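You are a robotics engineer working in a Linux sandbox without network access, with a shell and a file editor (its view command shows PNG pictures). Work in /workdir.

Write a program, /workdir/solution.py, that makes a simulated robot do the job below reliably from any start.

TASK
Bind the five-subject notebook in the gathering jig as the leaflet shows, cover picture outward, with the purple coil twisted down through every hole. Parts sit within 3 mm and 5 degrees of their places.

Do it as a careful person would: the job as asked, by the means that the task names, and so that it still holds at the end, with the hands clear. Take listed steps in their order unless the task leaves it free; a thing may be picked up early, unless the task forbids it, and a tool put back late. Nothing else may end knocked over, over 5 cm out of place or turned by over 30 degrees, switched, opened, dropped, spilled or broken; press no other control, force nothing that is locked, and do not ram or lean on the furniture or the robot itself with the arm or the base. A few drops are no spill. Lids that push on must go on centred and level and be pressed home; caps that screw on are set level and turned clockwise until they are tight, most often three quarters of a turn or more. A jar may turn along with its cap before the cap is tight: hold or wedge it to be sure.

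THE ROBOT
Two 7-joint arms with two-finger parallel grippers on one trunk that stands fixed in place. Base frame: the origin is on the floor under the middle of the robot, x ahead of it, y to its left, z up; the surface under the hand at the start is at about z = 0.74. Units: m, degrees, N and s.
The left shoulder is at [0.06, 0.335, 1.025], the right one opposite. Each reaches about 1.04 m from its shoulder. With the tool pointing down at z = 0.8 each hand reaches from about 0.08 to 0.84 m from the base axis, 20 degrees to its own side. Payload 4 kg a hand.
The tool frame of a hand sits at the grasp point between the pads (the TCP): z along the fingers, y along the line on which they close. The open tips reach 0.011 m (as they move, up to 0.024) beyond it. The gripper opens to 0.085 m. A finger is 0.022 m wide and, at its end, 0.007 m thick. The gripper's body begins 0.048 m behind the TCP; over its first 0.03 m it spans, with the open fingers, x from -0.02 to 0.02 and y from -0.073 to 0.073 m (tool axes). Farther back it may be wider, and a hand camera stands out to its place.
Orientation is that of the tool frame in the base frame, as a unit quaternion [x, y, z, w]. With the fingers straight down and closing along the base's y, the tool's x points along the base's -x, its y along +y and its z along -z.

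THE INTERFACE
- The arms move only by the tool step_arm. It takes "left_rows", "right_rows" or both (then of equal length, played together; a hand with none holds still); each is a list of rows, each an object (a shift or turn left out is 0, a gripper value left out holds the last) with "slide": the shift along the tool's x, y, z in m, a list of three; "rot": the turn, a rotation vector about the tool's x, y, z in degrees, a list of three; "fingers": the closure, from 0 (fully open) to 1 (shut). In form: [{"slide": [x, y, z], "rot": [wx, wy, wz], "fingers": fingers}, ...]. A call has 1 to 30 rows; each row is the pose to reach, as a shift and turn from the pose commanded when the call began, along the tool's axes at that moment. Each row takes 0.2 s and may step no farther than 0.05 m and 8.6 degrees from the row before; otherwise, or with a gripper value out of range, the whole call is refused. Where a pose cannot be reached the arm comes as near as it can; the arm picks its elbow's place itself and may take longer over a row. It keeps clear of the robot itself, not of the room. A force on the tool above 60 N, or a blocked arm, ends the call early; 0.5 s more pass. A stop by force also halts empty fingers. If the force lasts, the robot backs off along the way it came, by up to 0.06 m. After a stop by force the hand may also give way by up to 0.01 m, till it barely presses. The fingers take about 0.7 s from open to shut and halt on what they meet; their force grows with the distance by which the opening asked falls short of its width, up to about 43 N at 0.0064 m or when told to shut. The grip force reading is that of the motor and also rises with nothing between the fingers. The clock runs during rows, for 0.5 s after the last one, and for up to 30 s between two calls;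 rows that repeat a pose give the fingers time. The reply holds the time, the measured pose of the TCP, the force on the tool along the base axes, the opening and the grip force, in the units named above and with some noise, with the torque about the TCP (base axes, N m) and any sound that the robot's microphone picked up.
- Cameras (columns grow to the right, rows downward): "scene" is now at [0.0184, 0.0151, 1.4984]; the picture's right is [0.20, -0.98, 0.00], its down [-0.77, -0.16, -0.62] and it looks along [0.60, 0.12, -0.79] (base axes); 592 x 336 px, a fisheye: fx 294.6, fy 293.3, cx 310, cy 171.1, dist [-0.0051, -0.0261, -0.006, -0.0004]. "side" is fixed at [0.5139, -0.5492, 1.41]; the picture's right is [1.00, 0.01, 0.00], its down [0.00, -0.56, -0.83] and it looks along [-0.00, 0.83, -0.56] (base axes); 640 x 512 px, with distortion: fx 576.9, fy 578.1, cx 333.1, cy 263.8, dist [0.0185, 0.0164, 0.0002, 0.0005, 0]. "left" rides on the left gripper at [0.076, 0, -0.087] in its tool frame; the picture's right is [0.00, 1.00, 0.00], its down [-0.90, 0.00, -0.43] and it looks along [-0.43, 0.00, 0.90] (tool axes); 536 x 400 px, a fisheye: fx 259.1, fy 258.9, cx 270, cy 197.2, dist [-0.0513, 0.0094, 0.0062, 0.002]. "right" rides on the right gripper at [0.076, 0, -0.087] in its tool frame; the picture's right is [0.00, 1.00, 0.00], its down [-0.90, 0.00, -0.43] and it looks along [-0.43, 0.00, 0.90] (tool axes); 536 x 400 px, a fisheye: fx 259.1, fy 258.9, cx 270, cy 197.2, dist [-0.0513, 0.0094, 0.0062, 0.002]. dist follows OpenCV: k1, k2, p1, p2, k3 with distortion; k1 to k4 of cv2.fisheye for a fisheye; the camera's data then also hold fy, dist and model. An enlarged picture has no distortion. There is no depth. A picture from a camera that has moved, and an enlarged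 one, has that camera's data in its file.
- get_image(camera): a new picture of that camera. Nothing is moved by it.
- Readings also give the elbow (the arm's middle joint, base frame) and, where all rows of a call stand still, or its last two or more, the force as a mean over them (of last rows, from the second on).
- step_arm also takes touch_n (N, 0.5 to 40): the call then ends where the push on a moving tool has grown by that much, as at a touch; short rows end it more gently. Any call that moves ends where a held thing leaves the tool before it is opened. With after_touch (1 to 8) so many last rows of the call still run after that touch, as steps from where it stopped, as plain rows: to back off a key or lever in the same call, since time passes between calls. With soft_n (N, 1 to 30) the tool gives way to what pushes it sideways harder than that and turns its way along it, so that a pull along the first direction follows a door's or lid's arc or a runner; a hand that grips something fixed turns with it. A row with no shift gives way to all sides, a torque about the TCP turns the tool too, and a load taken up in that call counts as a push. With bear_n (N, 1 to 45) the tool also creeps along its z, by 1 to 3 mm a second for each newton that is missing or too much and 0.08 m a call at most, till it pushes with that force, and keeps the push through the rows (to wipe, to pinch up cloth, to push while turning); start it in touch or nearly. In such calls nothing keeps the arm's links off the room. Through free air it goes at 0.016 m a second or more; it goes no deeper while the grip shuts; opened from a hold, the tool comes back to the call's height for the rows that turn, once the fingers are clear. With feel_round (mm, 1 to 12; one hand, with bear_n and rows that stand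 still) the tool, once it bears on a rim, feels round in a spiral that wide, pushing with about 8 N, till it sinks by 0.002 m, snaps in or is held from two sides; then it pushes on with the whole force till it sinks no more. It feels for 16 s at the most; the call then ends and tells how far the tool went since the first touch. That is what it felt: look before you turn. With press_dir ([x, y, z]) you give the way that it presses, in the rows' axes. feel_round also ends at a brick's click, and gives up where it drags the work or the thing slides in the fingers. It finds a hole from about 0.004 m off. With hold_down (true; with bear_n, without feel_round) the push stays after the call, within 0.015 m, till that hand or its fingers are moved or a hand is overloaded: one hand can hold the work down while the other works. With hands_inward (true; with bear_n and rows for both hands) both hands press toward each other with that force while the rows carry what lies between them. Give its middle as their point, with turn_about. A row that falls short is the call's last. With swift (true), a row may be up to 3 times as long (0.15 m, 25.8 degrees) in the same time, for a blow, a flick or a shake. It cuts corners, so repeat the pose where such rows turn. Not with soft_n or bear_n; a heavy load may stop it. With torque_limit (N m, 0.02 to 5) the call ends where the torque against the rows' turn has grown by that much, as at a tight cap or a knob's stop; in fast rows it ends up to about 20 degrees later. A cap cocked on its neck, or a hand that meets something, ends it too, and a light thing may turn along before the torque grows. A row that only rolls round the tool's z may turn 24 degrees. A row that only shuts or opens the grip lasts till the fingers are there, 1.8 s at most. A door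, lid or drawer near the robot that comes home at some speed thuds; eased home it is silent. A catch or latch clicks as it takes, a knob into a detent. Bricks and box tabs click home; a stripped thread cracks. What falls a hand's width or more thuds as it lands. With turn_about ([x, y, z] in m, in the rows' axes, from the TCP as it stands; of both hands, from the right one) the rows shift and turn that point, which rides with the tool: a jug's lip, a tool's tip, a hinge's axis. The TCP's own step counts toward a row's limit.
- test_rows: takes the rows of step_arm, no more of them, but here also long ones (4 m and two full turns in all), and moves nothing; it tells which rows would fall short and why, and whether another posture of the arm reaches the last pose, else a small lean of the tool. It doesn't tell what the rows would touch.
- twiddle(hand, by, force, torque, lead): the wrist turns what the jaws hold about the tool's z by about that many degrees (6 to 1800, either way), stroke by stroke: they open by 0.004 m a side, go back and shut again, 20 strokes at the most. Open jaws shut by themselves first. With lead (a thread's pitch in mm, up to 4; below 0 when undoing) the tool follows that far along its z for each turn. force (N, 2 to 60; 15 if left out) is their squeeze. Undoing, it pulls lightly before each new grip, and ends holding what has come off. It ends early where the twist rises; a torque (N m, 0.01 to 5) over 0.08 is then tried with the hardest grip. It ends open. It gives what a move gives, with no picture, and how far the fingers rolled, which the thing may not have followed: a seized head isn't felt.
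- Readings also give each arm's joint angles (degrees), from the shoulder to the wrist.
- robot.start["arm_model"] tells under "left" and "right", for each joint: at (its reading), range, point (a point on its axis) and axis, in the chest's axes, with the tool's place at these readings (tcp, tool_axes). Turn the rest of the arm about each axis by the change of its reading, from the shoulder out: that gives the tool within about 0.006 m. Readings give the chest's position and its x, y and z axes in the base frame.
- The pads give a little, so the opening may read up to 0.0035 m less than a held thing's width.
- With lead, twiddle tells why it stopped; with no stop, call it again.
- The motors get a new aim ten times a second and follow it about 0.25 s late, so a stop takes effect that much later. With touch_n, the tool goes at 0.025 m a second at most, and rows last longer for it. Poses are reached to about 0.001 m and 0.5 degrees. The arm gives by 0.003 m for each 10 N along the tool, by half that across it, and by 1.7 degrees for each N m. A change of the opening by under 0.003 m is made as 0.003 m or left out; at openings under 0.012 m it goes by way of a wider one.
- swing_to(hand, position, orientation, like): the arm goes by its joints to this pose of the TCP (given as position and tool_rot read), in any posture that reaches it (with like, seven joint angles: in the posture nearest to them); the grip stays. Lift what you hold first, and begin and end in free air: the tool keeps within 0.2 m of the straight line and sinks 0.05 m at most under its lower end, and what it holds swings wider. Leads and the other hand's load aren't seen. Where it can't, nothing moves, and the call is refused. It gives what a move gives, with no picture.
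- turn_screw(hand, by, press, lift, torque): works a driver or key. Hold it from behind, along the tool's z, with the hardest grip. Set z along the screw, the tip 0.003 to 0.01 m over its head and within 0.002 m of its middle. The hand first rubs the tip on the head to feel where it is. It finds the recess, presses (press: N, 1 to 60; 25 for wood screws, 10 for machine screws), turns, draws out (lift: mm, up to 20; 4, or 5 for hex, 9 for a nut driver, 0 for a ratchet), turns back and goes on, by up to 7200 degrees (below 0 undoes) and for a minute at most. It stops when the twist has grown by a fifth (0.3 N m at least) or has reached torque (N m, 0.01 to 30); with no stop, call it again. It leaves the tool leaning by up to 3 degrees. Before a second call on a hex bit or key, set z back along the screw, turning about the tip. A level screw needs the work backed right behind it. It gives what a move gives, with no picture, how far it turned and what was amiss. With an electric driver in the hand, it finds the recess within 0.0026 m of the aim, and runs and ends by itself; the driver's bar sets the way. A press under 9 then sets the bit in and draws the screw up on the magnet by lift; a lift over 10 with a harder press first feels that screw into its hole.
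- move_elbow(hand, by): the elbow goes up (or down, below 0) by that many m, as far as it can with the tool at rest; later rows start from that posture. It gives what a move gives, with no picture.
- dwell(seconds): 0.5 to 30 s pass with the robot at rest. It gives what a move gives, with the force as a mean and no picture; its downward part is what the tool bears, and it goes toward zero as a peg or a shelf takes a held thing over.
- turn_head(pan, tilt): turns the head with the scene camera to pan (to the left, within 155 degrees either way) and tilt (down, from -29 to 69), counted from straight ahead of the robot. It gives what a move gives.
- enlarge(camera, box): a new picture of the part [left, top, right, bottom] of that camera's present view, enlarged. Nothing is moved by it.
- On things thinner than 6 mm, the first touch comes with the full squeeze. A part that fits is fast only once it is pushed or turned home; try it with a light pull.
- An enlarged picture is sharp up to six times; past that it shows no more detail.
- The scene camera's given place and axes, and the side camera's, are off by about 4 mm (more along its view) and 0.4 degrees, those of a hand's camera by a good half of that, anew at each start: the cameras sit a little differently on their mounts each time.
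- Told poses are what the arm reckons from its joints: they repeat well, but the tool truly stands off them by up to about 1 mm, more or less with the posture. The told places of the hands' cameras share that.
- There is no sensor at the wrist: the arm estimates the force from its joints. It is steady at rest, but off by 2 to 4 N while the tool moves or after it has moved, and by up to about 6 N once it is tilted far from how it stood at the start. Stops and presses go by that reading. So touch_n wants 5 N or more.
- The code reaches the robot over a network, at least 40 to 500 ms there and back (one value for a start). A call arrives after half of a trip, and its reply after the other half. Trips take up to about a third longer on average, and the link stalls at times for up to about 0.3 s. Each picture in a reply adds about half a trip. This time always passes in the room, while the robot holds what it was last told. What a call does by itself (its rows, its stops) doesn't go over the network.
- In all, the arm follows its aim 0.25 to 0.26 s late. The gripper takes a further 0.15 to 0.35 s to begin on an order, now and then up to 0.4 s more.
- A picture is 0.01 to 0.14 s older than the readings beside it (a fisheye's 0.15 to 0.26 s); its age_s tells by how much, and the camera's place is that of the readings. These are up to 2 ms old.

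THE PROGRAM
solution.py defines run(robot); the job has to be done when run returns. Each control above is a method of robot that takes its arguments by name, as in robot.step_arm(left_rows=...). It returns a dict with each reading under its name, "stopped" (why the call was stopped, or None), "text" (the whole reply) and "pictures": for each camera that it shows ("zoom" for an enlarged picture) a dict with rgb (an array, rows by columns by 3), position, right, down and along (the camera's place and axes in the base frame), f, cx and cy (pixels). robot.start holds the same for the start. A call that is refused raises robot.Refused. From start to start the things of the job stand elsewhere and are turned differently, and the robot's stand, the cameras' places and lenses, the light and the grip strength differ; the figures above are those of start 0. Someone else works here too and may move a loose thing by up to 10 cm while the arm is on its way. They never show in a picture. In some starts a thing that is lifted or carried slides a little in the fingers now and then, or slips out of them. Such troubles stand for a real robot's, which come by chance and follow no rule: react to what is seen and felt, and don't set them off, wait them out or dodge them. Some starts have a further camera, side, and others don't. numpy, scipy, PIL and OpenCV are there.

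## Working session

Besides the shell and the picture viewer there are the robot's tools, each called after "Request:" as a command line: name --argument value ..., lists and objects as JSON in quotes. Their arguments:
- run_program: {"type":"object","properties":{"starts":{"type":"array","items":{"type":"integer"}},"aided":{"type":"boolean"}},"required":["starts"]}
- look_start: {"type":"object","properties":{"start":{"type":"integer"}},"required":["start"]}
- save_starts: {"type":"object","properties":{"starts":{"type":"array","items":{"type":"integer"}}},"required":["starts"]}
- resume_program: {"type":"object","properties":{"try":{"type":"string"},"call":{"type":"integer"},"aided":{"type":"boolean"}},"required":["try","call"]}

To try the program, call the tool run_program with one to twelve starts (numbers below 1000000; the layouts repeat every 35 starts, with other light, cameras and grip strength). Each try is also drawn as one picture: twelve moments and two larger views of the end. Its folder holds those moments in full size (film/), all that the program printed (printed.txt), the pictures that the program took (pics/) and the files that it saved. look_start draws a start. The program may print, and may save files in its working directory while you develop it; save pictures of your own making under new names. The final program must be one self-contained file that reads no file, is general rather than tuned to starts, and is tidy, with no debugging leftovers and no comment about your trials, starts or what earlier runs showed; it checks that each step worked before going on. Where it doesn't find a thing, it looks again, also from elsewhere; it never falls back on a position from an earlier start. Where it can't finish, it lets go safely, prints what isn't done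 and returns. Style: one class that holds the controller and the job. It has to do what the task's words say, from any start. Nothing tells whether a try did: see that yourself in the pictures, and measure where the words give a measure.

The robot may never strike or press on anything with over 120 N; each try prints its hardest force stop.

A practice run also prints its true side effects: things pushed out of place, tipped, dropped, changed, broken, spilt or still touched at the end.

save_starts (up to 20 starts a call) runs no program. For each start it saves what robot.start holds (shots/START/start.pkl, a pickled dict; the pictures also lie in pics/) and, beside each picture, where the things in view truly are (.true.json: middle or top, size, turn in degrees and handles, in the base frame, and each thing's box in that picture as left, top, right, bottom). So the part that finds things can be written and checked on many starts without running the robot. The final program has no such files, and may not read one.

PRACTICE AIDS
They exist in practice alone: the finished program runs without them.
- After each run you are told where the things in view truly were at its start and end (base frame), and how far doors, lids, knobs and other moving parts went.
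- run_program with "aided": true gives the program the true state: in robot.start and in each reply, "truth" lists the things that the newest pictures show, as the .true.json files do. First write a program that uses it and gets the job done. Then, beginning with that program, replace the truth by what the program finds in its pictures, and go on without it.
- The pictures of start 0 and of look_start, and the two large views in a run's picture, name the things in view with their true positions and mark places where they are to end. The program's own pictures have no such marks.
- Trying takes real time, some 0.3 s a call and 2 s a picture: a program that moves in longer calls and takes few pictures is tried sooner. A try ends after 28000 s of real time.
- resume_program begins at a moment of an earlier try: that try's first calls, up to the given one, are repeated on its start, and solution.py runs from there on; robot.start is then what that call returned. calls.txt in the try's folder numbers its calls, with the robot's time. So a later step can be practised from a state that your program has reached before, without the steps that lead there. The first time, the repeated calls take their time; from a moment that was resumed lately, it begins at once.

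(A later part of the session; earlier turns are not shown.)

```bash
cd /workdir && cat src/10_head.py src/20_vision.py
```

```text
"""Gathers the five-subject notebook in its jig and twists the coil down through the holes.

Poses are 4 x 4 matrices in the base frame; lengths are in metres, angles in degrees. The frames
of the jig, the racks and the sheets have x toward their back, y to their left and z up.
"""
import itertools

import cv2
import numpy as np
from scipy.optimize import linear_sum_assignment
from scipy.spatial import ConvexHull
from scipy.spatial.distance import cdist
from scipy.spatial.transform import Rotation

HANDS = ("left", "right")
inv = np.linalg.inv


# ---------------------------------------------------------------- geometry

def shift(x=0.0, y=0.0, z=0.0):
    matrix = np.eye(4)
    matrix[:3, 3] = x, y, z
    return matrix


def twist(vector):
    """The pose given by a shift and a rotation vector (radians)."""
    matrix = shift(*vector[:3])
    matrix[:3, :3] = cv2.Rodrigues(np.array(vector[3:], float))[0]
    return matrix


def untwist(matrix):
    return np.r_[matrix[:3, 3], Rotation.from_matrix(matrix[:3, :3]).as_rotvec()]


def turn(x=0.0, y=0.0, z=0.0):
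    return twist(np.radians([0, 0, 0, x, y, z]))


def frame(origin, x_axis, z_axis):
    """The pose at origin with that z axis and its x axis as near as may be to x_axis."""
    z = np.array(z_axis, float) / np.linalg.norm(z_axis)
    y = np.cross(z, x_axis)
    y /= np.linalg.norm(y)
    matrix = shift(*origin)
    matrix[:3, :3] = np.stack([np.cross(y, z), y, z], 1)
    return matrix


def moved(matrix, points):
    return np.asarray(points) @ matrix[:3, :3].T + matrix[:3, 3]


def apart(a, b):
    """The distance and the angle between two poses."""
    gap = untwist(inv(a) @ b)
    return np.linalg.norm(gap[:3]), np.degrees(np.linalg.norm(gap[3:]))


def between(start, goals, step, angle):
    """Poses from start through all goals, at most that step and that angle apart."""
    poses = []
    for goal in goals:
        distance, turned = apart(start, goal)
        count = int(max(distance / step, turned / angle)) + 1
        gap = untwist(inv(start) @ goal)
        poses += [start @ twist(gap * (i + 1) / count) for i in range(count)]
        start = goal
    return poses


def prism(profile, y0, y1, place=np.eye(4)):
    """The corners of a convex (x, z) profile drawn out along y."""
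    return moved(place, [(x, y, z) for y in (y0, y1) for x, z in profile])


def box(x0, x1, y0, y1, z0, z1, place=np.eye(4)):
    return prism([(x0, z0), (x1, z0), (x1, z1), (x0, z1)], y0, y1, place)


def planes_of(corners):
    return np.unique(np.round(ConvexHull(corners).equations, 7), axis=0)


def circle(radius, count, place):
    angles = np.linspace(0, 2 * np.pi, count + 1)
    return moved(place, np.stack([np.cos(angles), np.sin(angles), 0 * angles], 1) * radius)


def shape(prisms, markings=(), spacing=0.003):
    """Points along the edges of some prisms and along marked lines, with their tangents, the
    normals of the two faces that meet at each, and the prisms as solids."""
    points, tangents, faces, solids = [], [], [], []

    def sample(a, b, normals):
        length = np.linalg.norm(b - a)
        count = max(1, int(length / spacing))
        points.extend(a + (b - a) * (i + 0.5) / count for i in range(count))
        tangents.extend([(b - a) / length] * count)
        faces.extend([normals] * count)

    for corners in prisms:
        planes = planes_of(corners)
        solids.append(planes)
        n = len(corners) // 2
        for i in range(n):
            j = (i + 1) % n
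            for a, b in corners[[(i, j), (n + i, n + j), (i, n + i)], :]:
                nearest = np.argsort(np.abs(planes @ np.r_[(a + b) / 2, 1]))
                sample(a, b, planes[nearest[:2], :3])
    for line in markings:
        for a, b in zip(line, line[1:]):
            sample(a, b, np.zeros((2, 3)))
    return {"points": np.array(points), "tangents": np.array(tangents), "faces": np.array(faces),
            "solids": solids, "wire": False}


def joined(*parts):
    """One shape made of several, each given with its pose."""
    return {"points": np.concatenate([moved(pose, part["points"]) for part, pose in parts]),
            "tangents": np.concatenate([part["tangents"] @ pose[:3, :3].T for part, pose in parts]),
            "faces": np.concatenate([part["faces"] @ pose[:3, :3].T for part, pose in parts]),
            "solids": [planes @ inv(pose) for part, pose in parts for planes in part["solids"]],
            "wire": False}


def blocked(points, eye, solids):
    """Which points have one of the solids between them and the eye."""
    hidden = np.zeros(len(points), bool)
    for planes in solids:
        depth = points @ planes[:, :3].T + planes[:, 3] + 0.0003
        slope = (eye - points) @ planes[:, :3].T
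        reach = -depth / np.where(slope == 0, 1e-12, slope)
        enters = np.where(slope < 0, reach, 0).max(1).clip(0)
        leaves = np.where(slope >= 0, reach, 1).min(1).clip(None, 1)
        hidden |= enters < leaves
    return hidden


# ---------------------------------------------------------------- the things of the job

TABLE = 0.74
LEAN = 10.0                        # the pocket of the jig and the slots of the racks lean back
WIDTH, HEIGHT = 0.105, 0.148       # of every sheet
HOLE_Y, TOP_HOLE, HOLES = 0.0447, 0.1410, 15
PITCH, COIL_RADIUS, TURNS = 0.00967, 0.01395, 17.5
COIL_LENGTH = PITCH * TURNS
THICKNESS = {"back board": 0.0018, "green": 0.0024, "blue": 0.0024, "pink": 0.0024,
             "yellow": 0.0024, "white": 0.0024, "cover": 0.0018}
ORDER = tuple(THICKNESS)           # as the leaflet shows them, from the back to the front
STACK = sum(THICKNESS.values())
COLOURS = {"back board": (-0.12, 0.12, 0.13), "green": (-0.17, 0.01, -0.51),     # as tones, less
           "blue": (0.16, -0.5, 0.14), "pink": (0.02, 0.2, 0.65),                # their mean
           "yellow": (0.06, 0.77, -0.45), "white": (0.36, -0.05, 0.2),
           "cover": (-0.32, -0.55, -0.16)}

TILTED = turn(y=LEAN)
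POCKET = TILTED @ shift(-0.005, -0.0031, 0.030)      # middle of the back wall's foot, for a sheet
POCKET_DEPTH, FRONT_WALL, PAD = 0.0173, 0.0593, -0.013
SPINE = shift(-STACK / 2, HOLE_Y + 0.0126, 0)        # the axis of the bound coil, in the pocket
COVER_PLACE = inv(SPINE) @ shift(THICKNESS["cover"] - STACK)         # as seen from that axis
FINISH = -16 * 360                 # the phase of the coil's tip once it is through every hole
COIL_GRIP = 0.027                  # the opening asked of fingers that hold the coil
LIFTS = ((-0.01, 0.05, 0.025), (0, 0, 0.012))        # the way of the coil to the top of the spine
BITE = 0.018                       # how far the fingers reach over the top edge of a sheet
SLOTS = {"left": (-0.021, 0.041, 0.103), "right": (-0.083, -0.021, 0.041, 0.103)}
PEG = shift(-0.097, 0, 0.0128)                       # the coil's foot, in the left rack


def slot_place(slot):
    """Where a sheet stands in a rack."""
    return shift(slot, 0, 0.089) @ TILTED @ shift(0.001, 0, -HEIGHT / 2)


def jig_shape():
    fence = [(-0.06, 0.03), (-0.0556, 0.03), (-0.0556, 0.0995), (-0.0584, 0.1044), (-0.06, 0.1044)]
    front = [(-0.0284, 0.03), (-0.0223, 0.03), (-0.0223, 0.0809), (-0.0263, 0.0893),
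             (-0.0284, 0.0893)]
    prisms = [box(-0.0547, 0.0547, -0.087, 0.087, 0, 0.006),
              box(-0.005, 0.0007, -0.06, 0.0277, 0.03, 0.1339, TILTED),
              prism(front, -0.06, 0.0277, TILTED),
              box(-0.0284, 0.0007, -0.06, 0.0338, 0.0242, 0.03, TILTED),
              prism(fence, 0.005, 0.0224, TILTED @ turn(z=90)),
              box(-0.0317, 0.0057, 0.0342, 0.0738, 0.014, 0.017, TILTED)]
    label = np.array([(-0.0508, -0.0473), (-0.0347, -0.0473), (-0.0347, 0.0426),
                      (-0.0508, 0.0426), (-0.0508, -0.0473)])
    screws = [circle(0.0046, 8, shift(x, y, 0.0065))
              for x in (-0.045, 0.045) for y in (-0.0777, 0.0777)]
    return shape(prisms, [np.c_[label, [0.0063] * 5]] + screws)


def sheet_shape(thickness):
    """A sheet, or a stack of them, whose origin is the middle of its lower back edge."""
    holes = [circle(0.0025, 6, shift(-thickness, HOLE_Y, TOP_HOLE - i * PITCH) @ turn(y=90))
             for i in range(HOLES)]
    return shape([box(-thickness, 0, -WIDTH / 2, WIDTH / 2, 0, HEIGHT)], holes)


def lip(slot):
    """The solid that hides the foot of a sheet in a rack."""
    return planes_of(box(-0.012, 0.004, -0.06, 0.06, -0.004, 0.014, slot_place(slot)))


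def rack_shape(slots):
    """A rack with sheets in these slots."""
    rack = joined((shape([box(-0.125, 0.125, -0.06, 0.06, 0, 0.012)]), np.eye(4)),
                  *[(sheet_shape(0.002), slot_place(slot)) for slot in slots])
    rack["solids"] += [lip(slot) for slot in slots]
    return rack


def helix(turns):
    """Points and tangents of the coil's wire; its lower tip lies on the x axis."""
    angle = 2 * np.pi * np.asarray(turns, float)
    cos, sin = COIL_RADIUS * np.cos(angle), COIL_RADIUS * np.sin(angle)
    tangents = np.stack([-sin, cos, 0 * angle + PITCH / (2 * np.pi)], 1)
    return (np.stack([cos, sin, PITCH * angle / (2 * np.pi)], 1),
            tangents / np.linalg.norm(tangents, axis=1, keepdims=True))


def coil_shape():
    points, tangents = helix(np.arange(0.05, TURNS, 0.05))
    return {"points": points, "tangents": tangents, "solids": [], "wire": True}


def track(phase):
    """The coil's pose on the spine once its tip has gone round to that angle; clockwise is down,
    and at -90 the tip is in the middle of the top hole."""
    return shift(z=TOP_HOLE + (phase + 90) / 360 * PITCH) @ turn(z=phase)


JIG, COIL = jig_shape(), coil_shape()
SHEETS = {name: sheet_shape(thickness) for name, thickness in THICKNESS.items()}
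BOOK = joined((JIG, inv(POCKET @ SPINE)), (sheet_shape(STACK - 0.0025), inv(SPINE)),
              (SHEETS["cover"], COVER_PLACE))        # the filled jig, as seen from the coil's axis


# ---------------------------------------------------------------- pictures

WIRE_TONE = np.array([-0.5, 0, 1])           # the coil's wire is dark and purple


def pixels(shot, points):
    """Where points given in the camera's axes fall in its picture."""
    x, y, z = np.moveaxis(points, -1, 0)
    if shot.get("model") == "fisheye":
        radius = np.hypot(x, y) + 1e-9
        angle = np.arctan2(radius, z)
        scale = angle * np.polyval(np.r_[shot["dist"][::-1], 1], angle * angle) / radius
    else:
        scale = 1 / np.maximum(z, 1e-3)
    return np.stack([shot["f"] * x * scale + shot["cx"],
                     shot.get("fy", shot["f"]) * y * scale + shot["cy"]], -1)


def sampled(image, where):
    where = where.astype(np.float32)
    return cv2.remap(image, where[..., 0], where[..., 1], cv2.INTER_LINEAR,
                     borderMode=cv2.BORDER_REPLICATE)


def tones(rgb):
    """Brightness, red over blue, and red and blue over green, as logarithms."""
    red, green, blue = np.moveaxis(np.log(cv2.GaussianBlur(np.float32(rgb), (0, 0), 0.8) + 20), 2, 0)
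    return np.dstack([(red + green + blue) / 3, red - blue, red + blue - 2 * green])


def profiles(shot, centres, normals, offsets):
    """The tones across lines in a picture, averaged a little along them."""
    across = centres[:, None] + offsets[:, None] * normals[:, None]
    along = (normals[:, ::-1] * [1, -1])[:, None]
    return sum(sampled(shot["tones"], across + k * along) for k in (-2, -1, 0, 1, 2)) / 5


def find_marks(shot, centres, normals, reach, wire):
    """How far along each normal the clearest edge lies, and how clear it is (0 to 1). With wire,
    a width in pixels, it looks for a purple line instead."""
    side = max(3, round(2 * wire)) if wire else 1
    count = int(2 * reach) + side + 2
    offsets = np.arange(-count, count + 1) / 2
    tone = profiles(shot, centres, normals, offsets)
    if wire:
        purple = cv2.GaussianBlur(np.float32(tone @ WIRE_TONE), (0, 1), wire / 2)
        strength = purple[:, side:-side] - (purple[:, :-2 * side] + purple[:, 2 * side:]) / 2
    else:
        strength = np.linalg.norm((tone[:, 2:] - tone[:, :-2]) * [1.5, 1.5, 1.0], axis=2)
    offsets = offsets[side + 1:-side - 1]
    before, middle, after = strength[:, :-2], strength[:, 1:-1], strength[:, 2:]
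    score = middle * np.exp(-(offsets / reach) ** 2) * ((middle > before) & (middle >= after))
    best = np.arange(len(centres)), score.argmax(1)
    bend = np.minimum(before[best] - 2 * middle[best] + after[best], -1e-9)
    found = offsets[best[1]] + np.clip((before[best] - after[best]) / (4 * bend), -0.5, 0.5)
    return found, np.clip((middle[best] - 0.04) / 0.16, 0, 1) * (score[best] > 0)


def body(form, pose, give=(0, 0, 0, 0, 0, 0)):
    """A shape at a pose, which a fit may change by about give (mm and degrees, in its axes)."""
    return dict(form, pose=pose, give=np.r_[np.array(give[:3]) / 1000, np.radians(give[3:])])


def shaded(points, eye, balls):
    """Which points have one of the balls between them and the eye."""
    lengths = np.linalg.norm(points - eye, axis=1, keepdims=True)
    centres = balls[:, :3] - eye
    abreast = (points - eye) / lengths @ centres.T
    nearest = abreast.clip(0, lengths)
    return ((centres ** 2).sum(1) + nearest * (nearest - 2 * abreast) < balls[:, 3] ** 2).any(1)


def in_view(shot, eye, thing, others, outline=False):
    """The points of a body that a camera at eye sees: their numbers, their pixels, the normals
    of their lines in the picture and the pixels to a metre there."""
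    local = inv(eye) @ thing["pose"]
    points = moved(local, thing["points"])
    centres = pixels(shot, points)
    along = pixels(shot, moved(local, thing["points"] + 1e-4 * thing["tangents"])) - centres
    length = np.linalg.norm(along, axis=1) + 1e-12
    scale = shot["f"] / np.maximum(points[:, 2], 1e-3)
    size = np.array(shot["rgb"].shape[1::-1])
    seen = (length > 3e-5 * scale) & (centres > 5).all(1) & (centres < size - 6).all(1)
    if outline and not thing["wire"]:
        sight = thing["points"] - inv(local)[:3, 3]
        seen &= np.einsum("nfi,ni->nf", thing["faces"], sight).prod(1) < 0
    seen &= ~shaded(moved(thing["pose"], thing["points"]), eye[:3, 3], shot["arms"])
    for other in list(others) + shot["screens"]:
        into = inv(other["pose"])
        seen[seen] = ~blocked(moved(into @ thing["pose"], thing["points"][seen]),
                              moved(into, eye[:3, 3]), other["solids"])
    normals = along[:, ::-1] * [-1, 1] / length[:, None]
    return np.flatnonzero(seen), centres[seen], normals[seen], scale[seen]


def fit(shots, things, reaches, screens=(), mounts=None):
    """Moves the bodies, and the cameras by their give, till the bodies' edges lie on those in
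    the pictures. reaches (mm) tells how far edges are looked for, round by round; screens only
    hide things. With mounts, a give for each camera, their shared errors are fitted and returned.
    Each body gets its new pose and, as support, the share of its points that met an edge."""
    mounts = mounts or {}
    gives = [item["give"] for item in things + shots] + list(mounts.values())
    prior = 1 / np.maximum(np.concatenate(gives), 1e-8) ** 2
    change = np.zeros((len(gives), 6))
    starts = [thing["pose"] for thing in things]
    slots = [[len(things) + i] + [len(things) + len(shots) + k
                                  for k, name in enumerate(mounts) if name == shot["camera"]]
             for i, shot in enumerate(shots)]

    def eye(i):
        return shots[i]["eye"] @ twist(change[slots[i]].sum(0))

    for reach in reaches:
        marks, met = [], np.zeros((len(things), 2))
        for (i, shot), (j, thing) in itertools.product(enumerate(shots), enumerate(things)):
            seen, centres, normals, scale = in_view(shot, eye(i), thing, things + list(screens),
                                                    outline=reach > 1.2)
            if len(seen) < 4:
                continue
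            per_mm = np.median(scale) / 1000
            found, clear = find_marks(shot, centres, normals, max(1.5, reach * per_mm),
                                      1.4 * per_mm * thing["wire"])
            marks.append((i, j, thing["points"][seen], normals, centres + normals * found[:, None],
                          scale, clear / (1 + 1 / per_mm) ** 2))
            met[j] += np.sum((clear > 0.05) & (np.abs(found) < 0.6 + 0.3 * per_mm)), len(seen)
        for _ in range(3):
            normal, slope = np.diag(prior), prior * change.ravel()
            for i, j, points, normals, targets, scale, weight in marks:
                local = inv(eye(i)) @ things[j]["pose"]
                at = moved(local, points)
                error = ((pixels(shots[i], at) - targets) * normals).sum(1) / scale
                push = np.c_[normals, -(normals * at[:, :2]).sum(1) / at[:, 2]]
                own = push @ local[:3, :3]
                rates = np.zeros((len(points),) + change.shape)
                rates[:, j] = np.c_[own, np.cross(points, own)]
                rates[:, slots[i]] = -np.c_[push, np.cross(at, push)][:, None]
                rates = rates.reshape(len(points), -1)
                weight = weight / (1 + (error / (0.0003 * reach)) ** 2) / (0.0006 * reach) ** 2
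                normal += rates.T @ (rates * weight[:, None])
                slope += rates.T @ (error * weight)
            change -= np.linalg.solve(normal, slope).reshape(change.shape)
            for thing, start, step in zip(things, starts, change):
                thing["pose"] = start @ twist(step)
    for thing, (hits, count) in zip(things, met):
        thing["support"] = hits / max(count, 30)
    for i, shot in enumerate(shots):
        shot["eye"] = eye(i)
    return dict(zip(mounts, map(twist, change[len(things) + len(shots):])))


def best_fit(shots, things, screens=(), reaches=(4, 3, 2, 1.2, 0.8)):
    """Fits each of several guesses by itself and gives them, the best supported first."""
    for thing in things:
        fit([dict(shot) for shot in shots], [thing], reaches, screens)
    return sorted(things, key=lambda thing: -thing["support"])


def agreement(shot, thing, offsets, outline=False):
    """How well the edges of a body run along those of a picture, for each of many shifts of it."""
    across, down = (cv2.Sobel(shot["tones"], cv2.CV_32F, *way, scale=1 / 8) for way in ((1, 0), (0, 1)))
    grain = np.dstack([(across ** 2 - down ** 2).sum(2), 2 * (across * down).sum(2)])
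    grain /= (across ** 2 + down ** 2).sum(2, keepdims=True) + 0.03 ** 2
    grain = cv2.GaussianBlur(grain, (0, 0), 1.0)
    seen, _, normals, _ = in_view(shot, shot["eye"], thing, [thing], outline)
    if len(seen) < 30:
        return np.zeros(len(offsets))
    every = 3 if outline else 1
    (x, y), into = normals[::every].T, inv(shot["eye"])
    points = moved(into @ thing["pose"], thing["points"][seen[::every]]) + (offsets @ into[:3, :3].T)[:, None]
    return (sampled(grain, pixels(shot, points)) * np.c_[x * x - y * y, 2 * x * y]).sum(2).mean(1)


def lattice(step, *spans):
    """All shifts in such steps that are within these spans along x, y and z."""
    return step * np.array(list(itertools.product(
        *[range(-round(span / step), round(span / step) + 1) for span in spans])))


def search(shot, form, middle, span, yaws, avoid=None):
    """Tries a shape all over the table within span of the middle, at these yaws, and gives the
    pose at which its outline runs best along the picture's edges. It stays 0.1 m from avoid."""
    middle, offsets = np.r_[middle[:2], TABLE], lattice(0.004, span, span, 0)
    if avoid is not None:
        offsets = offsets[np.linalg.norm(middle + offsets - avoid, axis=1) > 0.1]
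    scores = np.array([agreement(shot, body(form, shift(*middle) @ turn(z=yaw)), offsets, outline=True)
                       for yaw in yaws])
    yaw, spot = np.unravel_index(scores.argmax(), scores.shape)
    return scores.max(), shift(*middle + offsets[spot]) @ turn(z=yaws[yaw])


def colour_of(shot, pose):
    """The tones of the upper part of a sheet's face, or None where an arm hides it."""
    face = moved(pose, [(0, y, z) for y in np.linspace(-0.04, 0.03, 8)
                        for z in np.linspace(0.108, 0.138, 6)])
    face = face[~shaded(face, shot["eye"][:3, 3], shot["arms"])]
    if len(face) < 8:
        return None
    return np.median(sampled(shot["tones"], pixels(shot, moved(inv(shot["eye"]), face[None]))), (0, 1))


def tip_lag(shot, pose, screens):
    """By how many degrees the tip of the coil is behind where that pose has it. The wire is told
    by how it looks two turns on; where it is hidden or runs by a later turn, nothing is told."""
    turns = np.arange(-1, 3, 0.01)
    points, tangents = helix(turns)
    wire = dict(COIL, pose=pose, points=points, tangents=tangents)
    seen, centres, normals, scale = in_view(shot, shot["eye"], wire, screens)
    if not len(seen):
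        return 0
    width = max(1.5, 0.0014 * np.median(scale))
    purple = profiles(shot, centres, normals, np.array([-width, 0, width])) @ WIRE_TONE
    on, beside = np.full((2, len(turns)), np.nan)
    on[seen], beside[seen] = purple[:, 1], purple[:, ::2].mean(1)
    crowded = (cdist(centres, centres) < 1.5 * width) & (turns[seen] > turns[seen, None] + 0.1)
    beside[seen[crowded.any(1)]] = np.nan
    (turns, _), (on, later), (beside, _) = (np.split(row, 2) for row in (turns, on, beside))
    usual = (later - beside).clip(0, 0.4)
    score = np.cumsum(np.nan_to_num(usual / 2 - (on - beside).clip(0, usual))) - 2 * np.abs(turns)
    return 360 * min(turns[score > score.max() - 0.3], key=abs)


def tail_lag(shot, pose):
    """The same, more finely, for the coil's upper end where it stands free before the wall."""
    angles = np.arange(-60, 60, 0.5)
    where = pixels(shot, moved(inv(shot["eye"]) @ pose, helix(TURNS + angles / 360)[0][None]))
    purple = sampled(shot["tones"], where)[0, :, 2]
    on, off = np.median(purple[:30]), np.median(purple[-30:])
    if on - off < 0.15:
        return 0
    return angles[np.cumsum(purple - (on + off) / 2).argmax()] - 2.3     # less the rim of its end
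```

```bash
cd /workdir && cat src/30_robot.py src/40_survey.py
```

```text
# ---------------------------------------------------------------- the robot

TIP = 0.024                        # how far the shut fingers reach beyond the TCP
OPENING, WRIST, ARM_REACH = 0.085, 0.3095, 0.735
HAND_CAMERA = frame((0.076, 0, -0.087), (0, 1, 0), (-0.431, 0, 0.902))
MOUNT_GIVE = np.r_[[0.003] * 3, np.radians([0.3] * 3)]
PARKED = np.radians([0, -22, 0, 129, 0, 73, -90])
SHOT_GIVE = np.r_[[0.0003] * 3, np.radians([0.06] * 3)]


def hand_balls(opening):
    """Centres (tool axes) and radii of balls that cover a hand; the first four are the pads'."""
    w = 1000 * opening
    pairs = [(0, w / 2 + 5, 12, 12), (0, w / 2 + 6, -6, 12), (0, w / 2 + 18, -24 - 0.1 * w, 19),
             (0, 46 + 0.22 * w, -48 - 0.12 * w, 13), (0, 52 + 0.12 * w, -64 - 0.25 * w, 14),
             (0, 18, -66, 24), (0, 20, -88, 25), (58, 22, -151, 29)]
    singles = [(-42, 0, -102, 27), (80, 0, -99, 21), (52, 0, -116, 14), (0, 0, -118, 43),
               (0, 0, -160, 44), (0, 0, -205, 45), (0, 0, -255, 46)]
    return np.array([(x, side * y, z, r) for x, y, z, r in pairs for side in (1, -1)] + singles) / 1000


def hand_screen(pose, opening):
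    """The fingers and the palm, as a body that hides things from the hand's own camera."""
    half = opening / 2
    parts = [box(-0.037, 0.037, -0.04, 0.04, -0.1, -0.052)]
    for side in (1, -1):
        parts += [box(-0.012, 0.012, side * half, side * (half + 0.008), -0.014, TIP),
                  box(-0.014, 0.014, side * half, side * (half + 0.019), -0.02, 0.008),
                  box(-0.02, 0.02, side * half * 0.6, side * (half + 0.04), -0.07, -0.014)]
    return {"pose": pose, "solids": [planes_of(part) for part in parts]}


def block(place, x0, x1, y0, y1, z0, z1):
    """A box to keep clear of: the way into its axes, and its half sizes."""
    low, high = np.array([x0, y0, z0]), np.array([x1, y1, z1])
    return inv(place @ shift(*(low + high) / 2)), (high - low) / 2


def room_left(balls, blocks, others=()):
    """The least distance of some balls from blocks and from other balls."""
    least = np.inf
    if len(blocks):
        into, half = map(np.array, zip(*blocks))
        local = np.einsum("bij,nj->nbi", into[:, :3, :3], balls[:, :3]) + into[:, :3, 3]
        outside = np.linalg.norm((np.abs(local) - half).clip(0), axis=2)
        least = (outside - balls[:, 3:]).min()
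    if len(others):
        spans = np.linalg.norm(balls[:, None, :3] - others[:, :3], axis=2)
        least = min(least, (spans - balls[:, 3:] - others[:, 3]).min())
    return least


def coil_grasp(height, azimuth, tilt, camera_side=1):
    """The tool pose with the middle of the pads on an upright axis at that height, the hand
    standing off toward that azimuth and tilted that far; the camera is above or below it."""
    return (shift(z=height) @ turn(z=azimuth) @ turn(y=180 + tilt) @ turn(z=90 - 90 * camera_side)
            @ shift(z=-0.005))


class Setback(Exception):
    """A step that did not work."""


class Binder:
    """The controller of the two arms and their cameras, and the job that it does with them."""

    def __init__(self, robot):
        self.robot = robot
        self.reading = robot.start
        self.arms = {hand: self.arm_model(hand) for hand in HANDS}
        self.aim = {hand: self.tool(hand) for hand in HANDS}
        self.lens = dict(robot.start["pictures"])
        self.mount = {camera: np.eye(4) for camera in HANDS + ("scene",)}
        self.jig = None            # as the arm that is named sees it
        self.jigs = {}
        self.racks = {}
        self.waiting = {}          # the rack and the slot of each sheet that is still to take
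        self.colours = {}
        self.drawn = dict.fromkeys(HANDS, 0)
        self.gathered = []
        self.coil = None           # its pose while it stands on the peg
        self.stood = None          # the same, once it has been taken
        self.spine = None          # the bound coil's axis for the left arm
        self.seen = None           # the same for the right arm and its camera
        self.phase = 0             # how far the coil's tip has gone round
        self.lean = np.eye(4)      # how the coil stands off its track
        self.azimuth = 0           # the side from which the left hand holds it
        self.stroke = (0, 0)       # the azimuths between which that hand may turn it
        self.drifts = {}           # how far each part of a stroke is wont to pull the coil off
        self.steadying = False     # whether the right hand holds it while the left one goes back

    # ------------------------------------------------------------ kinematics

    def arm_model(self, hand):
        model = self.reading["arm_model"][hand]
        chest = shift(*self.reading["chest position"])
        axes = np.array(model["axis"])
        return {"zero": np.radians(model["at"]), "range": np.radians(model["range"]),
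                "points": moved(chest, model["point"]),
                "axes": axes / np.linalg.norm(axes, axis=1, keepdims=True),
                "tool": chest @ frame(model["tcp"], model["tool_axes"][0], model["tool_axes"][2])}

    def tool(self, hand):
        pose = shift(*self.reading[hand + "_position"])
        pose[:3, :3] = Rotation.from_quat(self.reading[hand + "_tool_rot"]).as_matrix()
        return pose

    def joints(self, hand):
        return np.radians(self.reading[hand + "_joint angles"])

    def opening(self, hand):
        return self.reading[hand + "_gripper_width"]

    def chain(self, hand, joints):
        """The tool's pose and the joints' points and axes in a posture."""
        arm = self.arms[hand]
        spin, offset, points, axes = np.eye(3), np.zeros(3), [], []
        for point, axis, angle in zip(arm["points"], arm["axes"], joints - arm["zero"]):
            points.append(spin @ point + offset)
            axes.append(spin @ axis)
            spin = spin @ cv2.Rodrigues(axis * angle)[0]
            offset = points[-1] - spin @ point
        pose = shift(*offset)
        pose[:3, :3] = spin
        return pose @ arm["tool"], np.array(points), np.array(axes)

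    def solve(self, hand, joints, goal, rounds=2):
        """The posture in which the arm gets to a near pose: it moves its joints the least."""
        for _ in range(rounds):
            pose, points, axes = self.chain(hand, joints)
            error = np.r_[goal[:3, 3] - pose[:3, 3], untwist(goal @ inv(pose))[3:]]
            rates = np.c_[np.cross(axes, pose[:3, 3] - points), axes]
            joints = joints + rates @ np.linalg.solve(rates.T @ rates + 1e-4 * np.eye(6), error)
        return joints

    def postures(self, hand, goal):
        """Postures with the elbow up that reach a pose, the elbow swung in or out."""
        arm = self.arms[hand]
        wrist = moved(goal, (0, 0, -WRIST)) - arm["points"][1]
        heading = np.arctan2(wrist[1], wrist[0]) * np.sign(arm["axes"][0, 2])
        found = []
        for swivel in (0, 25, -25, 50, -50):
            joints = np.radians([0, 35, swivel, 65, 0, 70, 0]) + heading * np.eye(7)[0]
            across = (inv(self.chain(hand, joints)[0]) @ goal)[:3, 0]
            joints[6] = np.arctan2(across[1], across[0]) * (arm["axes"][6] @ arm["tool"][:3, 2])
            for pose in between(self.chain(hand, joints)[0], [goal], 0.06, 15):
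                joints = self.solve(hand, joints, pose)
            joints = (self.solve(hand, joints, goal, 4) + np.pi) % (2 * np.pi) - np.pi
            if apart(self.chain(hand, joints)[0], goal)[0] < 0.001:
                found.append(joints)
        return found

    def balls(self, hand, joints, opening):
        """Balls that cover an arm in a posture: those of its hand, then wrist, elbow and links."""
        pose, points, _ = self.chain(hand, joints)
        balls = hand_balls(opening)
        balls[:, :3] = moved(pose, balls[:, :3])
        return np.r_[balls, np.c_[np.linspace(points[5], points[3], 6), [0.055] + [0.05] * 4 + [0.062]],
                     np.c_[np.linspace(points[3], points[1], 7)[1:5], [0.055] * 4]]

    def play(self, hand, joints, goals):
        """The postures through which rows would take an arm, as far as it can follow them."""
        low, high = self.arms[hand]["range"].T
        postures = []
        for pose in between(self.chain(hand, joints)[0], goals, 0.03, 10):
            joints = self.solve(hand, joints, pose)
            if (joints < low + 0.04).any() or (joints > high - 0.04).any() or joints[3] < 0.25:
                return None
            postures.append(joints)
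        return postures

    # ------------------------------------------------------------ keeping clear

    def obstacles(self):
        jig, pocket = self.jig, self.jig @ POCKET
        found = {"table": [block(np.eye(4), -1, 2, -2, 2, 0, TABLE)],
                 "trunk": [block(np.eye(4), -0.2, 0.14, -0.16, 0.16, 0, 1.6)],
                 "wall": [block(jig, -2, 2, 0.345, 1, -1, 2)],
                 "leaflet": [block(jig @ shift(0.18) @ turn(y=22), 0, 0.3, -0.45, 0.35, 0, 0.3)],
                 "jig": [block(jig, -0.055, 0.055, -0.087, 0.087, 0, 0.025),
                         block(pocket, -0.024, 0, -0.057, 0.031, 0, FRONT_WALL),
                         block(pocket, 0, 0.006, -0.057, 0.031, 0, 0.104)],
                 "stack": [block(pocket, -STACK, 0, -WIDTH / 2, WIDTH / 2, 0, HEIGHT)],
                 "racks": [block(rack, -0.125, 0.125, -0.06, 0.06, 0, 0.06)
                           for rack in self.racks.values()]}
        for name, (side, slot) in self.waiting.items():
            found[name] = [block(self.racks[side] @ slot_place(slot),
                                 -0.003, 0, -WIDTH / 2, WIDTH / 2, 0, HEIGHT)]
        if self.coil is not None:
            found["coil"] = [block(self.coil, -0.016, 0.016, -0.016, 0.016, 0, COIL_LENGTH + 0.002)]
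        return found

    def room(self, hand, postures, opening, skip=(), alone=False):
        """How near an arm comes in these postures to things and to the other arm, which counts as
        parked if it is to work alone. Things named in skip are what the fingers work on; only the
        rest of the arm must keep off them."""
        other = HANDS[hand == "left"]
        others = self.balls(other, PARKED if alone else self.joints(other), self.opening(other))
        far, near = [], []
        for name, blocks in self.obstacles().items():
            (near if name in skip else far).extend(blocks)
        least = np.inf
        for joints in postures:
            balls = self.balls(hand, joints, opening)
            least = min(least, room_left(balls, far, others), room_left(balls[6:], near))
        return least

    def plan(self, hand, goals, opening, skip=(), margin=0.005, reach=ARM_REACH - 0.006):
        """A posture from which an arm can go through these poses with room to spare, or None."""
        wrists = [moved(goal, (0, 0, -WRIST)) - self.arms[hand]["points"][1] for goal in goals]
        if np.linalg.norm(wrists, axis=1).max() > reach:
            return None
        for joints in self.postures(hand, goals[0]):
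            postures = abs(joints[4]) < 1.4 and self.play(hand, joints, goals)
            if postures and self.room(hand, postures, opening, skip, alone=True) > margin:
                return joints
        return None

    # ------------------------------------------------------------ moving

    def follow(self, hand, poses, opening=None, **options):
        """Plays poses as rows and tells whether they all ran."""
        while poses:
            start, rows = self.aim[hand], []
            for pose in poses[:30]:
                gap = untwist(inv(start) @ pose)
                if rows and np.linalg.norm(gap[3:]) > 2.9:
                    break
                rows.append({"slide": gap[:3].tolist(), "rot": np.degrees(gap[3:]).tolist()})
                if opening is not None:
                    rows[-1]["fingers"] = float(np.clip(1 - opening / OPENING, 0, 1))
            self.reading = self.robot.step_arm(**{hand + "_rows": rows}, **options)
            self.aim[hand], poses = poses[len(rows) - 1], poses[len(rows):]
            distance, angle = apart(self.aim[hand], self.tool(hand))
            if self.reading["stopped"] or distance > 0.008 or angle > 4:
                self.aim[hand] = self.tool(hand)
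                return False
        return True

    def move(self, hand, *goals, step=0.03, opening=None, **options):
        """Goes straight from goal to goal and comes to rest."""
        poses = between(self.aim[hand], goals, step, min(7, 250 * step))
        return self.follow(hand, poses + poses[-1:], opening, **options)

    def grip(self, hand, opening):
        self.follow(hand, [self.aim[hand]], opening)

    def swing(self, hand, joints, splits=2):
        """Goes to a posture by the joints, in parts if need be, and tells whether it got there."""
        goal = self.chain(hand, joints)[0]
        try:
            self.reading = self.robot.swing_to(
                hand=hand, position=goal[:3, 3].tolist(), like=np.degrees(joints).tolist(),
                orientation=Rotation.from_matrix(goal[:3, :3]).as_quat().tolist())
        except self.robot.Refused:
            print('REFUSED swing',hand,np.degrees(self.joints(hand)).round(),np.degrees(joints).round()) #dev
            return splits > 0 and all(self.swing(hand, stop, splits - 1)
                                      for stop in ((self.joints(hand) + joints) / 2, joints))
        self.aim[hand] = self.tool(hand) if self.reading["stopped"] else goal
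        return not self.reading["stopped"]

    def travel(self, hand, joints):
        """Swings an arm to a posture, by a detour where things stand between."""
        start, opening = self.joints(hand), self.opening(hand)
        up, aside = np.radians(-15) * np.eye(7)[1], np.radians(20) * np.eye(7)[0]
        middle = (start + joints) / 2
        folded = np.r_[PARKED[:6], middle[6]]
        routes = [[], [middle + up], [start + up, joints + up], [middle + up + aside],
                  [middle + up - aside], [folded], [start + up, folded, joints + up]]
        ends = self.room(hand, [start, joints], opening)
        most = min(0.7 * ends, ends - 0.003)
        for wanted, route in itertools.product((0.025, 0.01), routes):
            stops = [start] + route + [joints]
            way = np.concatenate([np.linspace(a, b, 20) for a, b in zip(stops, stops[1:])])
            if self.room(hand, way, opening) >= min(wanted, most):
                if not all(self.swing(hand, stop) for stop in stops[1:]):
                    raise Setback("the %s arm was stopped on its way" % hand)
                return
        raise Setback("the %s arm has no free way" % hand)

    def park(self, hand):
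        if np.abs(self.joints(hand) - PARKED).max() > 0.2:
            self.travel(hand, PARKED)

    # ------------------------------------------------------------ looking

    def shot(self, camera, picture):
        eye = frame(picture["position"], picture["right"], picture["along"]) @ self.mount[camera]
        arms = [self.balls(hand, self.joints(hand), self.opening(hand))
                for hand in HANDS if hand != camera]
        screens = [hand_screen(self.tool(hand), self.opening(hand))
                   for hand in HANDS if hand == camera]
        return dict(picture, camera=camera, eye=eye, tones=tones(picture["rgb"]), give=SHOT_GIVE,
                    arms=np.concatenate(arms), screens=screens)

    def look(self, camera):
        self.lens[camera] = self.robot.get_image(camera=camera)["pictures"][camera]
        return self.shot(camera, self.lens[camera])

    def zoom(self, camera, points):
        """An enlarged picture that just holds these points."""
        lens = self.lens[camera]
        if camera in HANDS:
            eye = self.tool(camera) @ HAND_CAMERA
        else:
            eye = frame(lens["position"], lens["right"], lens["along"])
        where = pixels(lens, moved(inv(eye @ self.mount[camera]), points))
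        size = np.array(lens["rgb"].shape[1::-1])
        half = np.clip(np.ptp(where, axis=0).max() / 2 + 5, size[0] / 13, size[1] / 2)
        middle = np.clip((where.min(0) + where.max(0)) / 2, half, size - half)
        reply = self.robot.enlarge(camera=camera,
                                   box=[int(v) for v in np.r_[middle - half, middle + half]])
        return self.shot(camera, reply["pictures"]["zoom"])

    def look_from(self, hand, views, margin=0.02):
        """Takes an open hand to the first of these poses that it can reach, and gives its number."""
        for number, view in enumerate(views):
            joints = self.plan(hand, [view], OPENING, margin=margin)
            if joints is not None:
                self.travel(hand, joints)
                self.grip(hand, OPENING)
                return number
        raise Setback("the %s camera has no place to look from" % hand)

    @staticmethod
    def viewpoint(target, distance, heading, dip, roll=0):
        """The tool pose whose camera looks at target from that far, toward that heading and that
        many degrees off straight down; with no roll the fingers lie beyond the target."""
        eye = shift(*target) @ turn(z=heading) @ turn(y=180 - dip) @ turn(z=90 + roll)
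        return eye @ shift(z=-distance) @ inv(HAND_CAMERA)

    # ------------------------------------------------------------ finding things

    def survey(self):
        """Finds the jig, the racks and the sheets, and tunes the cameras on the jig."""
        for hand in HANDS:
            upright = (self.joints(hand) + PARKED) / 2
            upright[1] = np.radians(-5)                  # keeps the elbow in, off the wall
            if not (self.swing(hand, upright) and self.swing(hand, PARKED)):
                raise Setback("the %s arm was stopped on its way" % hand)
        for pan, tilt in ((17, 50), (5, 45), (30, 55)):
            self.reading = self.robot.turn_head(pan=pan, tilt=tilt)
            self.look("scene")
            shot = self.zoom("scene", box(0.4, 0.8, -0.15, 0.52, TABLE, 0.9))
            score, pose = search(shot, JIG, (0.6, 0.19), 0.18, (-4, 0, 4))
            if score > 0.45:
                break
        else:
            raise Setback("the jig was not found")
        jig = body(JIG, pose, (6, 6, 0, 0, 0, 2))
        fit([shot], [jig], (5, 3, 2, 1.2))
        self.jig = jig["pose"]
        for side, y in zip(HANDS, (0.2, -0.21)):
            self.search_rack(side, SLOTS[side], moved(self.jig, (0, y, 0)))
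        self.name_sheets()
        for hand in HANDS:
            self.tune(hand)
        self.jig = self.jigs["left"]
        shot = dict(self.zoom("scene", moved(self.jig, JIG["points"])), give=SHOT_GIVE / 10)
        rough = body(JIG, jig["pose"], (4, 4, 0, 0, 0, 1))
        fit([shot], [rough], (3, 2, 1.2))
        told = shot["eye"]
        shot.update(eye=shift(*(self.jig - rough["pose"])[:3, 3]) @ told, give=np.full(6, 0.004))
        fit([shot], [body(JIG, self.jig)], (2, 1.2, 0.8, 0.6))
        self.mount["scene"] = inv(told) @ shot["eye"]
        print('scene',mm(self.mount['scene'])) #dev

    def tune(self, hand):
        """Looks at the jig from four sides to learn where it is and how the hand's camera sits."""
        middle = moved(self.jig, (0, 0, 0.06))
        views = [self.viewpoint(middle, 0.33, heading, 30, roll)
                 for heading in (0, 45, -45, 90, -90) for roll in (0, 60, -60, 120, -120, 180)]
        used, shots = [], []
        for _ in range(4):
            views.sort(key=lambda view: sum(1 / (1 + apart(view, old)[1])
                                            + 1 / (1 + 400 * apart(view, old)[0]) for old in used))
            number = self.look_from(hand, views, 0.035)
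            used.append(views[number])
            del views[:number + 1]
            shots.append(self.zoom(hand, moved(self.jig, JIG["points"])))
        self.park(hand)
        jig, mount = self.fit_mount(hand, shots)
        print('tune',hand,len(shots),mm(jig['pose']),mm(mount),round(jig['support'],2)); self.log.append(dict(tune=shots,jig=jig['pose'])) #dev
        if jig["support"] < 0.35:
            raise Setback("the %s camera did not see the jig well" % hand)
        self.mount[hand], self.jigs[hand] = mount, jig["pose"]

    def fit_mount(self, hand, shots):
        """The jig and the camera's error that suit these pictures best. The fit starts from where
        each of them shows the jig, and from the mean of those places."""
        offsets, found = lattice(0.001, 0.03, 0.03, 0), []
        screens = [self.rack_body(side) for side in HANDS]
        starts = [offsets[agreement(shot, body(JIG, self.jig), offsets).argmax()] for shot in shots]
        for start in starts + [np.mean(starts, 0)]:
            jig = body(JIG, shift(*start) @ self.jig, (4, 4, 1, 0.1, 0.1, 1))
            mounts = fit([dict(shot) for shot in shots], [jig], (6, 4, 3, 2, 2, 1.2, 1.2, 0.8, 0.6),
                         screens, {hand: MOUNT_GIVE})
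            found.append((jig, mounts[hand]))
        self.sup=[round(j['support'],2) for j,_ in found] #dev
        return max(found, key=lambda pair: pair[0]["support"])

    def rack_body(self, side, give=(0, 0, 0, 0, 0, 0), without=None):
        slots = [slot for name, (rack, slot) in self.waiting.items()
                 if rack == side and name != without]
        return body(rack_shape(slots), self.racks[side], give)

    def place_rack(self, side, pose):
        """Notes where a rack stands; the coil goes with the left one."""
        if side == "left" and self.coil is not None:
            self.coil = pose @ inv(self.racks[side]) @ self.coil
        self.racks[side] = pose

    def search_rack(self, side, slots, middle):
        """Looks for a rack with sheets in these slots all round a place."""
        form = rack_shape(slots)
        for span in (0.13, 0.2):
            shot = self.zoom("scene", middle + box(-0.25, 0.25, -0.25, 0.25, 0, 0.1))
            score, pose = search(shot, form, middle, span, range(-54, 55, 3), self.jig[:3, 3])
            print('search',side,round(score,2),mm(pose)) #dev
            if score > 0.45:
                rack = body(form, pose, (6, 6, 0, 0, 0, 3))
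                fit([shot], [rack], (5, 3, 2, 1.2), [body(JIG, self.jig)])
                return self.place_rack(side, rack["pose"])
            for hand in HANDS:
                self.park(hand)
        raise Setback("the %s rack was not found" % side)

    def name_sheets(self):
        """Tells the sheets apart by their colours."""
        shot = self.zoom("scene", np.concatenate([moved(rack, box(-0.1, 0.1, -0.05, 0.05, 0, 0.17))
                                                  for rack in self.racks.values()]))
        places = [(side, slot) for side in HANDS for slot in SLOTS[side]]
        colours = [colour_of(shot, self.racks[side] @ slot_place(slot)) for side, slot in places]
        if any(colour is None for colour in colours):
            raise Setback("an arm hides a sheet")
        gaps = np.array([COLOURS[name] for name in ORDER])[:, None] - (colours - np.mean(colours, 0))
        for row, column in zip(*linear_sum_assignment(np.linalg.norm(gaps, axis=2))):
            if np.linalg.norm(gaps[row, column]) > 0.35:
                raise Setback("the %s sheet was not found" % ORDER[row])
            self.waiting[ORDER[row]], self.colours[ORDER[row]] = places[column], colours[column]
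        self.coil = self.racks["left"] @ PEG

    def looks_like(self, name, shot, pose, rivals):
        """Whether the scene camera sees that sheet's colour there rather than a rival's, as far
        as it can tell."""
        colour = colour_of(shot, pose)
        if colour is None:
            return True
        gaps = {other: np.linalg.norm((colour - self.colours[other]) * (0.3, 1, 1)) for other in rivals}
        return gaps[name] < min(0.7, min(gaps.values()) + 0.1)

    def views(self, points, hand):
        """The scene camera's view of some points and, if a hand is named, that of its camera,
        which then has the say on where things are."""
        shot = self.zoom("scene", points)
        if hand is None:
            return [shot]
        return [dict(shot, give=SHOT_GIVE * (10, 10, 10, 2, 2, 2)), self.look(hand)]

    def find_sheet(self, name, hand=None):
        """The pose of a sheet in its rack, from the scene camera and that of a hand near it."""
        side, slot = self.waiting[name]
        for _ in range(3):
            shots = self.views(moved(self.racks[side], box(-0.13, 0.13, -0.07, 0.07, 0, 0.17)), hand)
            known = self.rack_body(side, (6, 6, 0, 0, 0, 3))
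            guesses = [dict(known, pose=known["pose"] @ shift(x / 1000, y / 1000))
                       for x, y in ((0, 0), (6, 0), (-6, 0), (0, 6), (0, -6))]
            rack = best_fit(shots, guesses, [body(JIG, self.jig)])[0]
            fit(shots, [rack], (4, 3, 2, 1.2), [body(JIG, self.jig)])
            sheet = body(SHEETS[name], rack["pose"] @ slot_place(slot), (0.5, 3, 0.3, 0.2, 1, 1))
            rest = dict(self.rack_body(side, without=name), pose=rack["pose"])
            rest["solids"].append(lip(slot))
            fit(shots, [sheet], (3, 2, 1.2, 0.8), [rest, body(JIG, self.jig)])
            print(' find',name,hand,'rack',mm(inv(self.racks[side])@rack['pose'])[[0,1,5]],'%.2f'%rack['support'],'sheet',mm(inv(rack["pose"] @ slot_place(slot))@sheet['pose']),'%.2f'%sheet['support'],self.looks_like(name, shots[0], sheet["pose"], self.waiting)); self.note(shots,[rest,sheet]) #dev
            if (sheet["support"] > max(0.35, 0.8 - rack["support"])
                    and self.looks_like(name, shots[0], sheet["pose"], self.waiting)):
                self.place_rack(side, rack["pose"])
                return sheet["pose"]
            slots = [other for rack, other in self.waiting.values() if rack == side]
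            self.search_rack(side, slots, self.racks[side][:3, 3])
        raise Setback("the %s sheet is not in its rack" % name)
```

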